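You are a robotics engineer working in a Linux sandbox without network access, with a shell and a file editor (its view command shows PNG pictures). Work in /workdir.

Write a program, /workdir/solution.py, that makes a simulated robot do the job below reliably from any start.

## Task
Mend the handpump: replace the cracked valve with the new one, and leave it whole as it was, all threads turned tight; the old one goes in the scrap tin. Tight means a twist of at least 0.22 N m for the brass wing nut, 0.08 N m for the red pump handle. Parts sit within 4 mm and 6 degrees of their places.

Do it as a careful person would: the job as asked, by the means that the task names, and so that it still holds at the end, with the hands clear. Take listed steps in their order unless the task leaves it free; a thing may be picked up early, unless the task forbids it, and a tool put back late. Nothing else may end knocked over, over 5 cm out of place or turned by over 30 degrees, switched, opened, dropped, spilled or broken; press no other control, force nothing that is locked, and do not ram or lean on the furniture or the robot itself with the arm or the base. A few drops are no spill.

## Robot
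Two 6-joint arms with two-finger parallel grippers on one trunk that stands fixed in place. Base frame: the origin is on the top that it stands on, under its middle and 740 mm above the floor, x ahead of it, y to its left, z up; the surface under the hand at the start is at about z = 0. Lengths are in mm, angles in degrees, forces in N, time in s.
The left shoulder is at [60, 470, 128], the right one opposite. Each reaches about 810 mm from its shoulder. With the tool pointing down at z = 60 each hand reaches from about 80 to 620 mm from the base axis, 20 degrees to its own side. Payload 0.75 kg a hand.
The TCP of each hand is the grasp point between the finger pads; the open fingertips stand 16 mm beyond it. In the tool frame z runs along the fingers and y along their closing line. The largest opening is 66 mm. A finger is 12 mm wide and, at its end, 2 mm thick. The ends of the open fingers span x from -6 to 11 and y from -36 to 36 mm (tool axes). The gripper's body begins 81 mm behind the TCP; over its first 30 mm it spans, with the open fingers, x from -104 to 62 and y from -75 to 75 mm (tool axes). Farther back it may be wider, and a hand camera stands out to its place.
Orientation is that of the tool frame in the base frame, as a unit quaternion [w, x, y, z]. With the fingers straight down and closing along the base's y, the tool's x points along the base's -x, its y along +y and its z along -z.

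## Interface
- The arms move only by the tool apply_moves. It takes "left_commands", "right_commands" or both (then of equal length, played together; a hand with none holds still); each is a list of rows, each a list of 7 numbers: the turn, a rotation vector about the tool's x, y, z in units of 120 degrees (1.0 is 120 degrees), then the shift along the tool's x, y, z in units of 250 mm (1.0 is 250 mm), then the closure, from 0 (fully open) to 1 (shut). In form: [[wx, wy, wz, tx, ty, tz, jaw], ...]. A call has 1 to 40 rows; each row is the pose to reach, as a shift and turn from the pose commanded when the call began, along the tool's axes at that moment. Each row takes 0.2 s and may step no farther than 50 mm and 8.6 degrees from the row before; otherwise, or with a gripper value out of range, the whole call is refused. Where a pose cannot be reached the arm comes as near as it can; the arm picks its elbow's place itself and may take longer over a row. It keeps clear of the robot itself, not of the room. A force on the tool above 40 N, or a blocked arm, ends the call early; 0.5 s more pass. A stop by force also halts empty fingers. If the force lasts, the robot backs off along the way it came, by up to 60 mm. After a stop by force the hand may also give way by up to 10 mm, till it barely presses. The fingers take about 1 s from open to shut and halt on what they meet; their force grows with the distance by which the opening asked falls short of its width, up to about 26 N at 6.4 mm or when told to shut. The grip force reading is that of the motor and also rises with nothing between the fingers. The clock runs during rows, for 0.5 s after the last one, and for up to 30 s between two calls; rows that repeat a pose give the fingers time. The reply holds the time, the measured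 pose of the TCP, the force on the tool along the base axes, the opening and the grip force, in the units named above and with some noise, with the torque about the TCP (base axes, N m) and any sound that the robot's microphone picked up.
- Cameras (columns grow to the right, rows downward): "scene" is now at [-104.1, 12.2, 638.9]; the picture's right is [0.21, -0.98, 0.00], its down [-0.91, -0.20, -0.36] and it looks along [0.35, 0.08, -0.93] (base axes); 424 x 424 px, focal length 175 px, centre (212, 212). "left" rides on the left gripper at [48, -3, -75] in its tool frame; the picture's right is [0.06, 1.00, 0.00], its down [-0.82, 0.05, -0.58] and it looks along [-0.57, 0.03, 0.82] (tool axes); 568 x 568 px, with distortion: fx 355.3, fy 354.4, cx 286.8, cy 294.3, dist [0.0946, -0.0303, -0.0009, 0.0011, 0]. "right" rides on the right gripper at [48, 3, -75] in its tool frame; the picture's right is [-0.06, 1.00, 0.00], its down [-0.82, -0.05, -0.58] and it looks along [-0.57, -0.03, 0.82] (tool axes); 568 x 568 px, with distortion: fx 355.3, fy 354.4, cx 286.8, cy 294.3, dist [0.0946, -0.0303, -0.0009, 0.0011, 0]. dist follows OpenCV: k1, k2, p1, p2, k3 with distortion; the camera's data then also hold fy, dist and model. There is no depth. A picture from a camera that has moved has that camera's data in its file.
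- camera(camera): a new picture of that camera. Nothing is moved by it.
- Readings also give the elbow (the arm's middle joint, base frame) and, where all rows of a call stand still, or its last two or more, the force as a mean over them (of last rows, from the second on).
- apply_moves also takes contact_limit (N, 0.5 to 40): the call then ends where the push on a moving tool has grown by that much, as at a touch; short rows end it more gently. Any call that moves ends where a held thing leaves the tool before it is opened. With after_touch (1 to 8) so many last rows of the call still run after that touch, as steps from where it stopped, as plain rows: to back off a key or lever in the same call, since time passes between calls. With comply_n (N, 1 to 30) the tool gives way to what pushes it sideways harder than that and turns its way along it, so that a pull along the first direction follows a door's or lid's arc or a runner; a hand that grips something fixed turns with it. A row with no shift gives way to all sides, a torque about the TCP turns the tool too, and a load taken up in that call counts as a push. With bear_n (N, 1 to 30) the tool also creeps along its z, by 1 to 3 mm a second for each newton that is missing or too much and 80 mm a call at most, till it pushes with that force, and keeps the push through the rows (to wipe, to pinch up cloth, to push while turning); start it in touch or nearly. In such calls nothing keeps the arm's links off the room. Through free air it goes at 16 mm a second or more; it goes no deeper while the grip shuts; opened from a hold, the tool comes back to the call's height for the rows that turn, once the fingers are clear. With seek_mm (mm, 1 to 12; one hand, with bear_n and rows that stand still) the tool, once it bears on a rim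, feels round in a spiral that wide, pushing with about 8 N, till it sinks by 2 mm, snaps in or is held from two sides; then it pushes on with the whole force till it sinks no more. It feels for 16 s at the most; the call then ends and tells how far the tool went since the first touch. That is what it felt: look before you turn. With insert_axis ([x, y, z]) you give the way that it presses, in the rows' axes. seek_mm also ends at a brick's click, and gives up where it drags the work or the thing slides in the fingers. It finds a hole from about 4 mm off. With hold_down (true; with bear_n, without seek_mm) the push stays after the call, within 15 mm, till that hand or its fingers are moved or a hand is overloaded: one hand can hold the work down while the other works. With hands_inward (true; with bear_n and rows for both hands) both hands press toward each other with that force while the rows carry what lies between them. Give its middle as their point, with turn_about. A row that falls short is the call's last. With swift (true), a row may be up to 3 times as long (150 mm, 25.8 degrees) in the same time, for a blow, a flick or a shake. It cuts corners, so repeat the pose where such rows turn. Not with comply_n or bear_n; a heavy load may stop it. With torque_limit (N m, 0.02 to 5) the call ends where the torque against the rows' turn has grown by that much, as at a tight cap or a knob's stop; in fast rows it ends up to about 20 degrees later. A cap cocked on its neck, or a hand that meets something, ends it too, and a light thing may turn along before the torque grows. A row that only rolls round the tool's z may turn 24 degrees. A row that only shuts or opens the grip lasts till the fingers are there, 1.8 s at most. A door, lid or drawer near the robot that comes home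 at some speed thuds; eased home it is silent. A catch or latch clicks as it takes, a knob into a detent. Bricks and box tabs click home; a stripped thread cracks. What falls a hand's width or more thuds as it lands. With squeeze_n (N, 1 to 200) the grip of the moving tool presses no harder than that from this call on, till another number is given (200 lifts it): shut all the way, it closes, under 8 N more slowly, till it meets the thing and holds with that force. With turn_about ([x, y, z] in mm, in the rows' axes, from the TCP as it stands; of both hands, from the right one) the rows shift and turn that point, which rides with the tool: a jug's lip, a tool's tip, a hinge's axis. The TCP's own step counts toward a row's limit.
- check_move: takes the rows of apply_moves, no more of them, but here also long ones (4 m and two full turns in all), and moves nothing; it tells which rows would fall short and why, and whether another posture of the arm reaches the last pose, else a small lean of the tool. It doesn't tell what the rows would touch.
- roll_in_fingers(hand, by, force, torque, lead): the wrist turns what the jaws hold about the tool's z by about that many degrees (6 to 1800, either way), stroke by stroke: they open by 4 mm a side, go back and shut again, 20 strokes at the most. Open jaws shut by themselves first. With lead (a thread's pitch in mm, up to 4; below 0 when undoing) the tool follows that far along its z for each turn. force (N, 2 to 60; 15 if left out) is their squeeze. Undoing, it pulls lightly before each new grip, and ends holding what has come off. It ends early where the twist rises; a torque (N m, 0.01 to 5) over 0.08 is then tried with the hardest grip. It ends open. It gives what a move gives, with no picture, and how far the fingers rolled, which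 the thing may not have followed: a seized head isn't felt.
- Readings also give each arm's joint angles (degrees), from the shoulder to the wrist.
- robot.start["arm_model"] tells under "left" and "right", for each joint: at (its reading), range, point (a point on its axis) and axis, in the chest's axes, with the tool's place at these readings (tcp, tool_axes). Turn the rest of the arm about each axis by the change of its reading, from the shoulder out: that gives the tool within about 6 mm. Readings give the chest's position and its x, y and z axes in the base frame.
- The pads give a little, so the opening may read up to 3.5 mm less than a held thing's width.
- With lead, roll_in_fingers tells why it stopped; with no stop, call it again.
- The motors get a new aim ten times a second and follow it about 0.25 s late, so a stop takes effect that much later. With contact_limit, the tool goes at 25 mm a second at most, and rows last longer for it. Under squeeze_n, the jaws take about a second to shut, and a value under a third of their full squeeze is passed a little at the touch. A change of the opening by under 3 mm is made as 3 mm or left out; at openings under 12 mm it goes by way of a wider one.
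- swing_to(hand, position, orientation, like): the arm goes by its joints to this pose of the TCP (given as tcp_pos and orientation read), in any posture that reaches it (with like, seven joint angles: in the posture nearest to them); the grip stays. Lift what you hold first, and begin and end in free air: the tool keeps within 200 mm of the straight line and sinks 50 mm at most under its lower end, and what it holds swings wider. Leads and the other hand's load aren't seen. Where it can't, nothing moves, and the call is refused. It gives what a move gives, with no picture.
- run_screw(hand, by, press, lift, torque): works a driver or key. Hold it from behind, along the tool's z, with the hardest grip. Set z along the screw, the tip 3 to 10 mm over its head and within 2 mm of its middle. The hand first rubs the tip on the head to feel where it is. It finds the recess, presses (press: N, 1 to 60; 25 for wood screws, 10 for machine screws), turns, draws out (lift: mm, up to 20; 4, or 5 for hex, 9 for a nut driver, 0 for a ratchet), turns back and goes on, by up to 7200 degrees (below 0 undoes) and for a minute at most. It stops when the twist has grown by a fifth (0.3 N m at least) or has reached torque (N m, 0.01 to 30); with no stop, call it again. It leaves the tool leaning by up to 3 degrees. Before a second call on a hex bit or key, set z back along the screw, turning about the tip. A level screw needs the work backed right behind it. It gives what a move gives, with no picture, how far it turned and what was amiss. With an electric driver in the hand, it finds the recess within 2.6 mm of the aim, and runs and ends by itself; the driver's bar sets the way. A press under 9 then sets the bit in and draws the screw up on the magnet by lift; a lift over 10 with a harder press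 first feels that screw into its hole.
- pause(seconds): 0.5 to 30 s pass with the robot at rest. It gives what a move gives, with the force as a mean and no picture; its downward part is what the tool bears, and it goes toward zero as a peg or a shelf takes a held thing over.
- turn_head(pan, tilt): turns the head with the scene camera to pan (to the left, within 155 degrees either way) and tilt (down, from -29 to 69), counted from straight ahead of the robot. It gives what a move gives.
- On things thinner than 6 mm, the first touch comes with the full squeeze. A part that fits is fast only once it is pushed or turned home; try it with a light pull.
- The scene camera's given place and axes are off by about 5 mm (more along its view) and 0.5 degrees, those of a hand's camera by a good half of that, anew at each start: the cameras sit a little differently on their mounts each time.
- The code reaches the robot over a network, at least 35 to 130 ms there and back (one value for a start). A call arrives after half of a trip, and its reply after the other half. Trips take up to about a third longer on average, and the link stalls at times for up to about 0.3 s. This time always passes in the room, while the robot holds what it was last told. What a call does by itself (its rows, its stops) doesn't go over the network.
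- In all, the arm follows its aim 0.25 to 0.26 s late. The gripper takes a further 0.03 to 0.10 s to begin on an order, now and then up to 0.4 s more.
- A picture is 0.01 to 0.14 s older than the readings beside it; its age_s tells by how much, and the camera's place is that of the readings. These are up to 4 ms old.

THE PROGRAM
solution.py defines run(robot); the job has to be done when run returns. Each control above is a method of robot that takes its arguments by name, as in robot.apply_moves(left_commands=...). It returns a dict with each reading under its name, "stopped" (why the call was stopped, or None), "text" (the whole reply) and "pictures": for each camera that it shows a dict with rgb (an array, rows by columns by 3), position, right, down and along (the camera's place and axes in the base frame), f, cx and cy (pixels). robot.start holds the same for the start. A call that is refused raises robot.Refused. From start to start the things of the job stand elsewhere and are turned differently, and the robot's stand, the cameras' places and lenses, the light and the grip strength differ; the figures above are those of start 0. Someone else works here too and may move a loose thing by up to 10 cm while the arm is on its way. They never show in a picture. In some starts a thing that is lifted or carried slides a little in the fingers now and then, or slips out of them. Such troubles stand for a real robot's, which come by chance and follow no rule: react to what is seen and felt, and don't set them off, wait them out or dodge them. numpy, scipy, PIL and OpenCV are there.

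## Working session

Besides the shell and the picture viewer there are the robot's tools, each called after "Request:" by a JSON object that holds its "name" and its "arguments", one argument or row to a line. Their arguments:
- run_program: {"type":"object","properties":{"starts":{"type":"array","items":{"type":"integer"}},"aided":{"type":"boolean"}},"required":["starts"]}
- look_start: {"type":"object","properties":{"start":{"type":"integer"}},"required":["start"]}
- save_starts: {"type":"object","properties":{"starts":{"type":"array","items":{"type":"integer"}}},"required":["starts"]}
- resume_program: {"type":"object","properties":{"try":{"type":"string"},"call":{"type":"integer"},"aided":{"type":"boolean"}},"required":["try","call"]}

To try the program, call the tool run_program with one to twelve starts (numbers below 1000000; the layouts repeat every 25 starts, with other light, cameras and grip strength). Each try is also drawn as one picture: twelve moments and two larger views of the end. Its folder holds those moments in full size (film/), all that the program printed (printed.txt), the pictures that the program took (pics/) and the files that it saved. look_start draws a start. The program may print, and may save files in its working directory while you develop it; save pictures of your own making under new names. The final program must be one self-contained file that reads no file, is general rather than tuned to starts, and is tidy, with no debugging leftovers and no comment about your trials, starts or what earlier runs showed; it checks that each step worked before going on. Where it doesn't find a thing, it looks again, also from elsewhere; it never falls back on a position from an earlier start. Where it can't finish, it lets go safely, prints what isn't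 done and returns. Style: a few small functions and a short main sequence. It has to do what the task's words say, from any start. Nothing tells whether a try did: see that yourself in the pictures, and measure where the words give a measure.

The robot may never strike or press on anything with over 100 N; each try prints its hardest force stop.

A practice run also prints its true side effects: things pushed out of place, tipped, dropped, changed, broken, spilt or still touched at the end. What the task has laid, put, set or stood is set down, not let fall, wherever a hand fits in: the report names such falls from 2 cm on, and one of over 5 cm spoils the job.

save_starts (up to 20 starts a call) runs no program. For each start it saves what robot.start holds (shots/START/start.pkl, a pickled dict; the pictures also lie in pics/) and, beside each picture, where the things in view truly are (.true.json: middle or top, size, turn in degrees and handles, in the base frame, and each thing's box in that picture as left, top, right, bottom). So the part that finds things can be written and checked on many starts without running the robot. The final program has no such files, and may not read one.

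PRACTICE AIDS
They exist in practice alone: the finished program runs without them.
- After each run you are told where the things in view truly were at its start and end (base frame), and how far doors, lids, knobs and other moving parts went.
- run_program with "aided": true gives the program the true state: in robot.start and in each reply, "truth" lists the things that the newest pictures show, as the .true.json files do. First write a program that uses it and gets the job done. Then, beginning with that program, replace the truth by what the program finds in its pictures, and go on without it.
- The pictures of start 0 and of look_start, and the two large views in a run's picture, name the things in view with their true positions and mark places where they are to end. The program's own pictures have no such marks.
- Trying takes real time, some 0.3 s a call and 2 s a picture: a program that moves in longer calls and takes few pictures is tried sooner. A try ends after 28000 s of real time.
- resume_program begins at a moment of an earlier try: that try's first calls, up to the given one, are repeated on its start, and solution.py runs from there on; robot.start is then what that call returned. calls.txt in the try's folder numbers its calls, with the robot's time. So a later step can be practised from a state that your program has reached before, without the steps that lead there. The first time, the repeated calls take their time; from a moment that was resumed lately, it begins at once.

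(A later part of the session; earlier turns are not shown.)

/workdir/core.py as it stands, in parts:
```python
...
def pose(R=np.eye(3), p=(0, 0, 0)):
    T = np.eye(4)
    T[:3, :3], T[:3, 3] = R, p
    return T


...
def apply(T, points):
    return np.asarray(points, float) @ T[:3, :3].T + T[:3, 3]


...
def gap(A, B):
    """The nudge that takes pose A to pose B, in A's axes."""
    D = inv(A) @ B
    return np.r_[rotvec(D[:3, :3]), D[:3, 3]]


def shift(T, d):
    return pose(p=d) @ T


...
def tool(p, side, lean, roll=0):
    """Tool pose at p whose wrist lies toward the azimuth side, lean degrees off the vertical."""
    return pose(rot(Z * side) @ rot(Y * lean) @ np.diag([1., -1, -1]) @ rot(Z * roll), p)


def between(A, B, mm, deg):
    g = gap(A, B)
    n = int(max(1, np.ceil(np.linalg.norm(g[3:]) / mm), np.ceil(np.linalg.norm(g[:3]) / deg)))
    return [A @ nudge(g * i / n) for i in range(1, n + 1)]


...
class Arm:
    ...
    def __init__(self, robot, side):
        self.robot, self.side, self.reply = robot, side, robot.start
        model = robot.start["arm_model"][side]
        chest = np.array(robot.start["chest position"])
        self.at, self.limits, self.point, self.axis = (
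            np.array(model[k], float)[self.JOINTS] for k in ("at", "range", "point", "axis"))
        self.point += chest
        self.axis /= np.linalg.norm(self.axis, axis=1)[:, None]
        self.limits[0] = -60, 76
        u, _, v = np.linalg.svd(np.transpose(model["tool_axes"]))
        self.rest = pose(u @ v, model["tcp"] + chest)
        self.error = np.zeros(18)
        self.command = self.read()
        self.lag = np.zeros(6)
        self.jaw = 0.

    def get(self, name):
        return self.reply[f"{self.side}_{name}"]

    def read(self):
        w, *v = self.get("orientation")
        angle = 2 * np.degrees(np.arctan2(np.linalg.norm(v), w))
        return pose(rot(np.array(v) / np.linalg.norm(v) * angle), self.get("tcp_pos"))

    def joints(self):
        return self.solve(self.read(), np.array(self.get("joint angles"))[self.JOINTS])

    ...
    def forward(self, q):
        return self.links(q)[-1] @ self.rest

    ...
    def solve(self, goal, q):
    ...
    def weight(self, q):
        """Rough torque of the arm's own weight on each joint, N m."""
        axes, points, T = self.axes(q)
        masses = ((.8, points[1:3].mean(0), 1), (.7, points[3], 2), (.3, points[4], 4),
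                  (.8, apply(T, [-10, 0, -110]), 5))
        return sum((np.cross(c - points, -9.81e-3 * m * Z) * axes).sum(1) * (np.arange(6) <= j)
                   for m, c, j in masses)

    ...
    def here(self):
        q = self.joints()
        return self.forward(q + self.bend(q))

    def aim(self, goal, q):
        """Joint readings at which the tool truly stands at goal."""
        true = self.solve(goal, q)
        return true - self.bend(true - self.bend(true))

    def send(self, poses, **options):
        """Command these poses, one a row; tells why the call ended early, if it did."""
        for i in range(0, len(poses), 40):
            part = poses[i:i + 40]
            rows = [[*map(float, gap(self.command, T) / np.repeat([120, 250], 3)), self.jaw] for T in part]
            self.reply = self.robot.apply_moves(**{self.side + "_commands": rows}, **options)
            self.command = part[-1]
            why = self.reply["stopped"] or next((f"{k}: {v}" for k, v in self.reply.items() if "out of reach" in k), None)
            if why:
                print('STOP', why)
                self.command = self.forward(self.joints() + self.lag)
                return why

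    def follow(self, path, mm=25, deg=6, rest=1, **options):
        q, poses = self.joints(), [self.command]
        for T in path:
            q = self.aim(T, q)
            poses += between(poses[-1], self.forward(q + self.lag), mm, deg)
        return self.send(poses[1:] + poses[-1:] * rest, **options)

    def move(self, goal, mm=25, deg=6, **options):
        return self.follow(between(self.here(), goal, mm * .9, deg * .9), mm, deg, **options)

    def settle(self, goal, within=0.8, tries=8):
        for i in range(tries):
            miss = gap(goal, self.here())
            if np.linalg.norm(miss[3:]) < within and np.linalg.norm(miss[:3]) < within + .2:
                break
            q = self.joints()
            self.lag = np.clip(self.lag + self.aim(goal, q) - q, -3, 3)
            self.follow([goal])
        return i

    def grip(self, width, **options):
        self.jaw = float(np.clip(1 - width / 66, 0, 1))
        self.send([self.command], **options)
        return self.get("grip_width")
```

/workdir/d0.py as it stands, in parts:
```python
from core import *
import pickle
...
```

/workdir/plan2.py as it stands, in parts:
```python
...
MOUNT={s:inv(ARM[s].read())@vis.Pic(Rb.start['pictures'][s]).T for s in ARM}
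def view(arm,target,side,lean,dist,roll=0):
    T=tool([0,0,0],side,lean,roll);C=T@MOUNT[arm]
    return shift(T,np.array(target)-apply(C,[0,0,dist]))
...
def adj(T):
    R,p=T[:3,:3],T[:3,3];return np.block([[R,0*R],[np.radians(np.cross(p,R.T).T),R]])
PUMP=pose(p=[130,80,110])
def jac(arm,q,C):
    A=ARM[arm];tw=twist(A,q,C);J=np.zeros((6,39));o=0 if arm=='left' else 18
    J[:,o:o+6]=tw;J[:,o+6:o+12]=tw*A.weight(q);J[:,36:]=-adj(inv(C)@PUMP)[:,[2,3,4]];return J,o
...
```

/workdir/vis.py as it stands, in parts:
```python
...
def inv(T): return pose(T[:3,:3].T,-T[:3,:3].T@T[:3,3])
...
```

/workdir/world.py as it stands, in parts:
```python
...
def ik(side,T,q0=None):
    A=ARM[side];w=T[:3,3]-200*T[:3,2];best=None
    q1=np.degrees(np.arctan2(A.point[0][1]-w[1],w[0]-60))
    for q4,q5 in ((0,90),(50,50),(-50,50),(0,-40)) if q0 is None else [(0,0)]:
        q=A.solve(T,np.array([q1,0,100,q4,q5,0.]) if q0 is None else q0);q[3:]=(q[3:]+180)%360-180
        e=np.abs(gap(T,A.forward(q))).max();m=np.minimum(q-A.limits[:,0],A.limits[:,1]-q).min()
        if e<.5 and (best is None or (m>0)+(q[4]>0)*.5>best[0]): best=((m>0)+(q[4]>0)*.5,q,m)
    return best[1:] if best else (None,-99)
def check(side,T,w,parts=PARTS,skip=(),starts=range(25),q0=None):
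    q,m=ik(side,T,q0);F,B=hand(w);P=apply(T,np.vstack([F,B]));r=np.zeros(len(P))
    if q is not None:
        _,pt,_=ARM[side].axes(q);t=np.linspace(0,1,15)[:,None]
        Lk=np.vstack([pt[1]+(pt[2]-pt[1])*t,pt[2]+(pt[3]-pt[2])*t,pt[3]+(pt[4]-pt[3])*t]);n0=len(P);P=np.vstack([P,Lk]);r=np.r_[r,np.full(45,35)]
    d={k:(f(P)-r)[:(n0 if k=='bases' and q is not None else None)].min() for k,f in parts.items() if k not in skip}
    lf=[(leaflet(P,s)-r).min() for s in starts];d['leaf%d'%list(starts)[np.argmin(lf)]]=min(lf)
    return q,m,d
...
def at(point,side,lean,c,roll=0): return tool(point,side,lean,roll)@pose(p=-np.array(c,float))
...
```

```bash
cd /workdir && cat > plan3.py <<'E'
from plan2 import *
import itertools
W={'left':[at([130,140,156],0,45,(3.5,0,11)),at([130,140,156],90,45,(3.5,0,11)),tool([130,80,50],0,27),tool([130,80,130],0,18),tool([270,-50,20],30,15),tool([100,280,20],0,25)],'right':[at([130,20,156],0,45,(3.5,0,11)),at([130,20,156],-75,45,(3.5,0,11))]}
for arm,sides in(('left',(-30,-10,10,30,50,70,90,105)),('right',(-85,-70,-55,-40,-20,0))):
    c=[]
    for side,lean,dist,z in itertools.product(sides,(0,15,30,45,55),(170,210,260,320),(80,130)):
        T=view(arm,[130,80,z],side,lean,dist);q,m,d=check(arm,T,66,skip=('handlex',),starts=[5,10,17,22,24,2,19])
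        if q is None or m<4 or min(d.values())<28: continue
        C=T@MOUNT[arm];J,o=jac(arm,q,C);J[:,o+12:o+18]=np.eye(6);J=adj(inv(PUMP)@C)@J
        c.append(((side,lean,dist,z),J.T@np.diag(1/(np.array([.2,.2,.2,.3,.3,.3])*dist/200)**2)@J,min(d.values()),m))
    print(arm,len(c))
    JW=np.vstack([jac(arm,ik(arm,T)[0],T)[0][3:] for T in W[arm]])
    pr=np.tile([1,1,1,2,2,2,.01,.2,.3,.5,.5,.01,.3,.3,.3,3,3,3],2);H=np.diag(1/np.r_[pr,20,100,100]**2)
    Jf=np.zeros((3,39));Jf[:,o+12:o+18]=adj(pose(p=[-3.5,0,-16])@MOUNT[arm])[3:]
    for k in range(7):
        sc=[np.trace(JW@np.linalg.solve(H+x[1],JW.T)) for x in c];i=np.argmin(sc);H=H+c[i][1]
        print(c[i][0],'clear %.0f m %.0f'%c[i][2:],'rms %.2f'%np.sqrt(sc[i]/len(JW)),'finger %.2f'%np.sqrt(np.trace(JW@np.linalg.solve(H+Jf.T@Jf/.16,JW.T))/len(JW)));c.pop(i)
    print([x[0] for x in c if x[0][3]==130])
E
time python3 plan3.py
```

```text
left 64
(-10, 15, 170, 130) clear 29 m 10 rms 4.72 finger 3.72
(90, 55, 210, 80) clear 46 m 13 rms 1.54 finger 0.92
(70, 15, 210, 130) clear 47 m 11 rms 0.84 finger 0.62
(-10, 0, 320, 130) clear 62 m 5 rms 0.66 finger 0.51
(90, 45, 210, 130) clear 32 m 13 rms 0.54 finger 0.45
(70, 0, 260, 130) clear 74 m 5 rms 0.48 finger 0.41
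(90, 45, 320, 80) clear 33 m 14 rms 0.43 finger 0.37
[(-30, 0, 260, 130), (-30, 15, 210, 130), (-10, 0, 210, 130), (-10, 0, 260, 130), (10, 0, 210, 130), (10, 0, 260, 130), (10, 0, 320, 130), (30, 0, 210, 130), (30, 0, 260, 130), (30, 0, 320, 130), (30, 15, 210, 130), (50, 0, 210, 130), (50, 0, 260, 130), (50, 0, 320, 130), (50, 15, 210, 130), (50, 15, 260, 130), (50, 15, 320, 130), (70, 0, 320, 130), (70, 15, 260, 130), (70, 15, 320, 130), (70, 30, 210, 130), (70, 30, 260, 130), (70, 30, 320, 130), (70, 45, 210, 130), (90, 15, 320, 130), (90, 30, 210, 130), (90, 30, 260, 130), (90, 30, 320, 130), (90, 45, 260, 130), (90, 45, 320, 130), (90, 55, 210, 130), (90, 55, 260, 130)]
right 76
(-55, 15, 210, 130) clear 48 m 6 rms 3.93 finger 2.52
(-85, 45, 260, 130) clear 81 m 7 rms 2.22 finger 0.85
(-20, 15, 210, 130) clear 28 m 9 rms 1.09 finger 0.55
(-55, 55, 210, 80) clear 47 m 22 rms 0.85 finger 0.48
(-85, 55, 210, 130) clear 36 m 5 rms 0.69 finger 0.42
(-55, 0, 320, 130) clear 85 m 4 rms 0.58 finger 0.39
(-40, 55, 260, 80) clear 46 m 30 rms 0.53 finger 0.37
[(-85, 30, 320, 130), (-85, 45, 320, 130), (-85, 55, 260, 130), (-85, 55, 320, 130), (-70, 15, 260, 130), (-70, 15, 320, 130), (-70, 30, 210, 130), (-70, 30, 260, 130), (-70, 30, 320, 130), (-70, 45, 210, 130), (-70, 45, 260, 130), (-70, 45, 320, 130), (-70, 55, 210, 130), (-70, 55, 260, 130), (-70, 55, 320, 130), (-55, 15, 260, 130), (-55, 15, 320, 130), (-55, 30, 210, 130), (-55, 30, 260, 130), (-55, 30, 320, 130), (-55, 45, 210, 130), (-55, 45, 260, 130), (-55, 45, 320, 130), (-55, 55, 210, 130), (-55, 55, 260, 130), (-55, 55, 320, 130), (-40, 15, 210, 130), (-40, 15, 260, 130), (-40, 15, 320, 130), (-40, 30, 260, 130), (-40, 30, 320, 130), (-40, 45, 260, 130), (-40, 45, 320, 130), (-40, 55, 260, 130), (-40, 55, 320,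 130)]
real	0m7.041s
user	0m7.208s
sys	0m0.032s
```

```bash
cd /workdir && cat > plan4.py <<'E'
from plan2 import *
VL=[(50,15,320,130),(90,45,300,80),(90,55,210,80),(70,35,240,130),(70,15,210,130),(10,0,260,130),(-20,15,190,130)]
VR=[(-55,10,320,130),(-85,45,260,130),(-70,55,220,80),(-40,55,260,80),(-55,20,210,130),(-25,15,210,130)]
def pathcheck(arm,Ts,w=66,skip=('handlex',),starts=[5,10,17,22,24,2,19]):
    for A,B in zip(Ts,Ts[1:]):
        R=[check(arm,T,w,skip=skip,starts=starts) for T in between(A,B,25,8)]
        d=min((v,k) for r in R for k,v in r[2].items());print(arm,B[:3,3],'m %.0f'%min(r[1] for r in R),d[1],'%.0f'%d[0],np.round(R[-1][0]) if R[-1][0] is not None else None)
if __name__=='__main__':
  for arm,V in(('left',VL),('right',VR)):
    Ts=[ARM[arm].read()]+[view(arm,[130,80,z],s,l,d) for s,l,d,z in V]
    Ts+=[view(arm,[130,80,130],*V[0][:3])]
    if arm=='left': Ts+=[view(arm,[100,230,0],30,-10,400),view(arm,[250,50,0],70,-20,400)]
    else: Ts+=[view(arm,[80,-220,0],-10,-10,380),view(arm,[270,-60,0],-60,-15,380)]
    pathcheck(arm,Ts)
E
python3 plan4.py
```

```text
left [238.9 223.4 274.6] m 13 leaf17 50 [ 44. -12.  95.  15.  95. -84.]
left [121.9 288.3 111.9] m 15 bases 30 [ 33. -54. 163.  47.  53. -80.]
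left [125.  200.8  75.5] m 12 bases 23 [  58.  -22.  165.  116.   28. -138.]
left [173.3 216.7 177.3] m 19 plate 45 [ 44. -26. 132.  36.  63. -80.]
left [157.9 171.4 204.2] m 11 studs 47 [ 65. -15. 112.  11.  73. -47.]
left [229.  104.3 267.2] m 11 handle 49 [  65.    9.   71.   -0.  100. -105.]
left [206.7  56.7 191.4] m 10 leaf10 33 [  66.   23.   66.   11.  101. -133.]
left [238.9 223.4 274.6] m 12 leaf17 29 [ 44. -12.  95.  15.  95. -84.]
left [211.9 307.9 279.5] m 20 leaf17 62 [ 56. -26. 106. -10.  99. -96.]
left [268.3 134.  298.8] m 4 leaf17 29 [ 65.  20.  52. -17. 122. -52.]
right [219.7 -62.1 290.4] m 11 table 93 [ 65.  14.  60.   9. 101. -58.]
right [139.  -90.3 154.8] m 7 plate 80 [ 69. -13. 131.  42.  27. -58.]
right [171.  -45.7  75. ] m 10 ring 49 [  58.   11.  127.   89.   40. -125.]
right [258.1 -35.2  74.9] m 22 ring 33 [  46.   32.   91.   58.   75. -120.]
right [185.7  -6.7 196. ] m 8 plate 35 [ 68.  16.  77.  17.  76. -60.]
right [216.   35.4 204.7] m 8 leaf10 38 [ 67.  38.  38.  15. 103. -84.]
right [219.7 -62.1 290.4] m 9 leaf10 45 [ 65.  14.  60.   9. 101. -58.]
right [ 204.7 -252.4  262.4] m 11 table 93 [  64.  -20.  105.  -10.   93. -107.]
right [ 313.7 -156.1  272.6] m 13 table 93 [ 58.  14.  64. -14. 108. -66.]
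```

```bash
cd /workdir && cp core.py core_old.py && sed -i 's/^from core import/from core_old import/' d0.py rect.py && python3 - <<'E'
s=open('core.py').read()
i=s.index('    def send(');j=s.index('    def grip(')
s=s[:i]+'''    def send(self, poses, **options):
        """Command these poses, one a row; tells why the call ended early, if it did."""
        for i in range(0, len(poses), 40):
            part = poses[i:i + 40]
            rows = [[*map(float, gap(self.command, T) / np.repeat([120, 250], 3)), self.jaw] for T in part]
            self.reply = self.robot.apply_moves(**{self.side + "_commands": rows}, **options)
            self.command = part[-1]
            why = self.reply["stopped"] or next((f"{k}: {v}" for k, v in self.reply.items() if "out of reach" in k), None)
            if why:
                print('STOP', why)
                self.command = self.forward(self.joints() + self.sag)
                return why

    def follow(self, path, mm=35, deg=8, **options):
        """Go through the true poses of path, leading each joint by its sag and its friction."""
        q, poses = self.joints(), [self.command]
        for T in path:
            last, q = q, self.aim(T, q)
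            self.way = np.where(np.abs(q - last) > .06, np.sign(q - last), self.way)
            friction = np.array([.3, .09 * max(self.weight(q)[1], 2), .45, .2, .12, .3])
            poses += between(poses[-1], self.forward(q + self.sag + self.way * friction), mm, deg)
        return self.send(poses[1:], **options)

    def move(self, goal, mm=30, deg=7, **options):
        return self.follow(between(self.here(), goal, mm, deg), **options)

    def settle(self, goal, within=1., tries=5):
        """Learn the sag here, in free air, till the tool stands at goal."""
        for i in range(tries):
            q = self.joints()
            self.sag = np.clip(self.sag + (self.aim(goal, q) - q) * (.6 if i else .9), -4, 4)
            miss = gap(goal, self.here())
            if np.linalg.norm(miss[3:]) < within and np.linalg.norm(miss[:3]) < within:
                break
            self.follow([goal])
        return i

'''+s[j:]
s=s.replace("self.lag = np.zeros(6)","self.sag, self.way = np.zeros(6), np.zeros(6)")
open('core.py','w').write(s)
E
cat > solution.py <<'E'
import sys,time,pickle
sys.path.insert(0,'/workdir')
from core import *
np.set_printoptions(precision=2,suppress=True,linewidth=170)
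VL=[(50,15,320,130),(90,45,300,80),(90,55,210,80),(70,35,240,130),(70,15,210,130),(10,0,260,130),(-20,15,190,130),(50,15,320,130)]
VR=[(-55,10,320,130),(-85,45,260,130),(-70,55,220,80),(-40,55,260,80),(-55,20,210,130),(-25,15,210,130),(-55,10,320,130)]
N=[0]
def snap(A,tag):
    r=A.robot.camera(camera=A.side)
    pickle.dump(dict(pic=r['pictures'][A.side],last={k:v for k,v in A.reply.items() if k!='pictures'},truth=r.get('truth'),side=A.side),open(f'{N[0]:03d}{A.side[0]}_{tag}.pkl','wb'));N[0]+=1
def run(robot):
    t0=time.time()
    pickle.dump(robot.start,open('start.pk','wb'))
    for side,V,W in(('left',VL,[([100,230,0],30,-10,400),([250,50,0],70,-20,400)]),('right',VR,[([80,-220,0],-10,-10,380),([270,-60,0],-60,-15,380)])):
        A=Arm(robot,side);p=robot.start['pictures'][side]
        M=inv(A.read())@pose(np.c_[p['right'],p['down'],p['along']],p['position'])
        def view(target,side,lean,dist):
            T=tool([0,0,0],side,lean);return shift(T,np.array(target)-apply(T@M,[0,0,dist]))
        for k,(s,l,d,z) in enumerate(V):
            G=view([130,80,z],s,l,d);A.move(G);m=[gap(G,A.here())[3:]]
            if k in(1,3,4):
                for i in range(3):
                    A.settle(G,0.01,1);m.append(gap(G,A.here())[3:])
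            print(side,k,np.linalg.norm(m,axis=1),A.sag)
            if k<len(V)-1: snap(A,'v')
            if k==1:
                A.grip(20);snap(A,'w20');A.grip(66)
        for w in W: A.move(view(*w));snap(A,'t')
        A.move(tool([270,330 if side=='left' else -330,350],0,0))
    print(A.reply['t'],time.time()-t0)
E
```

```text
(no output)
```

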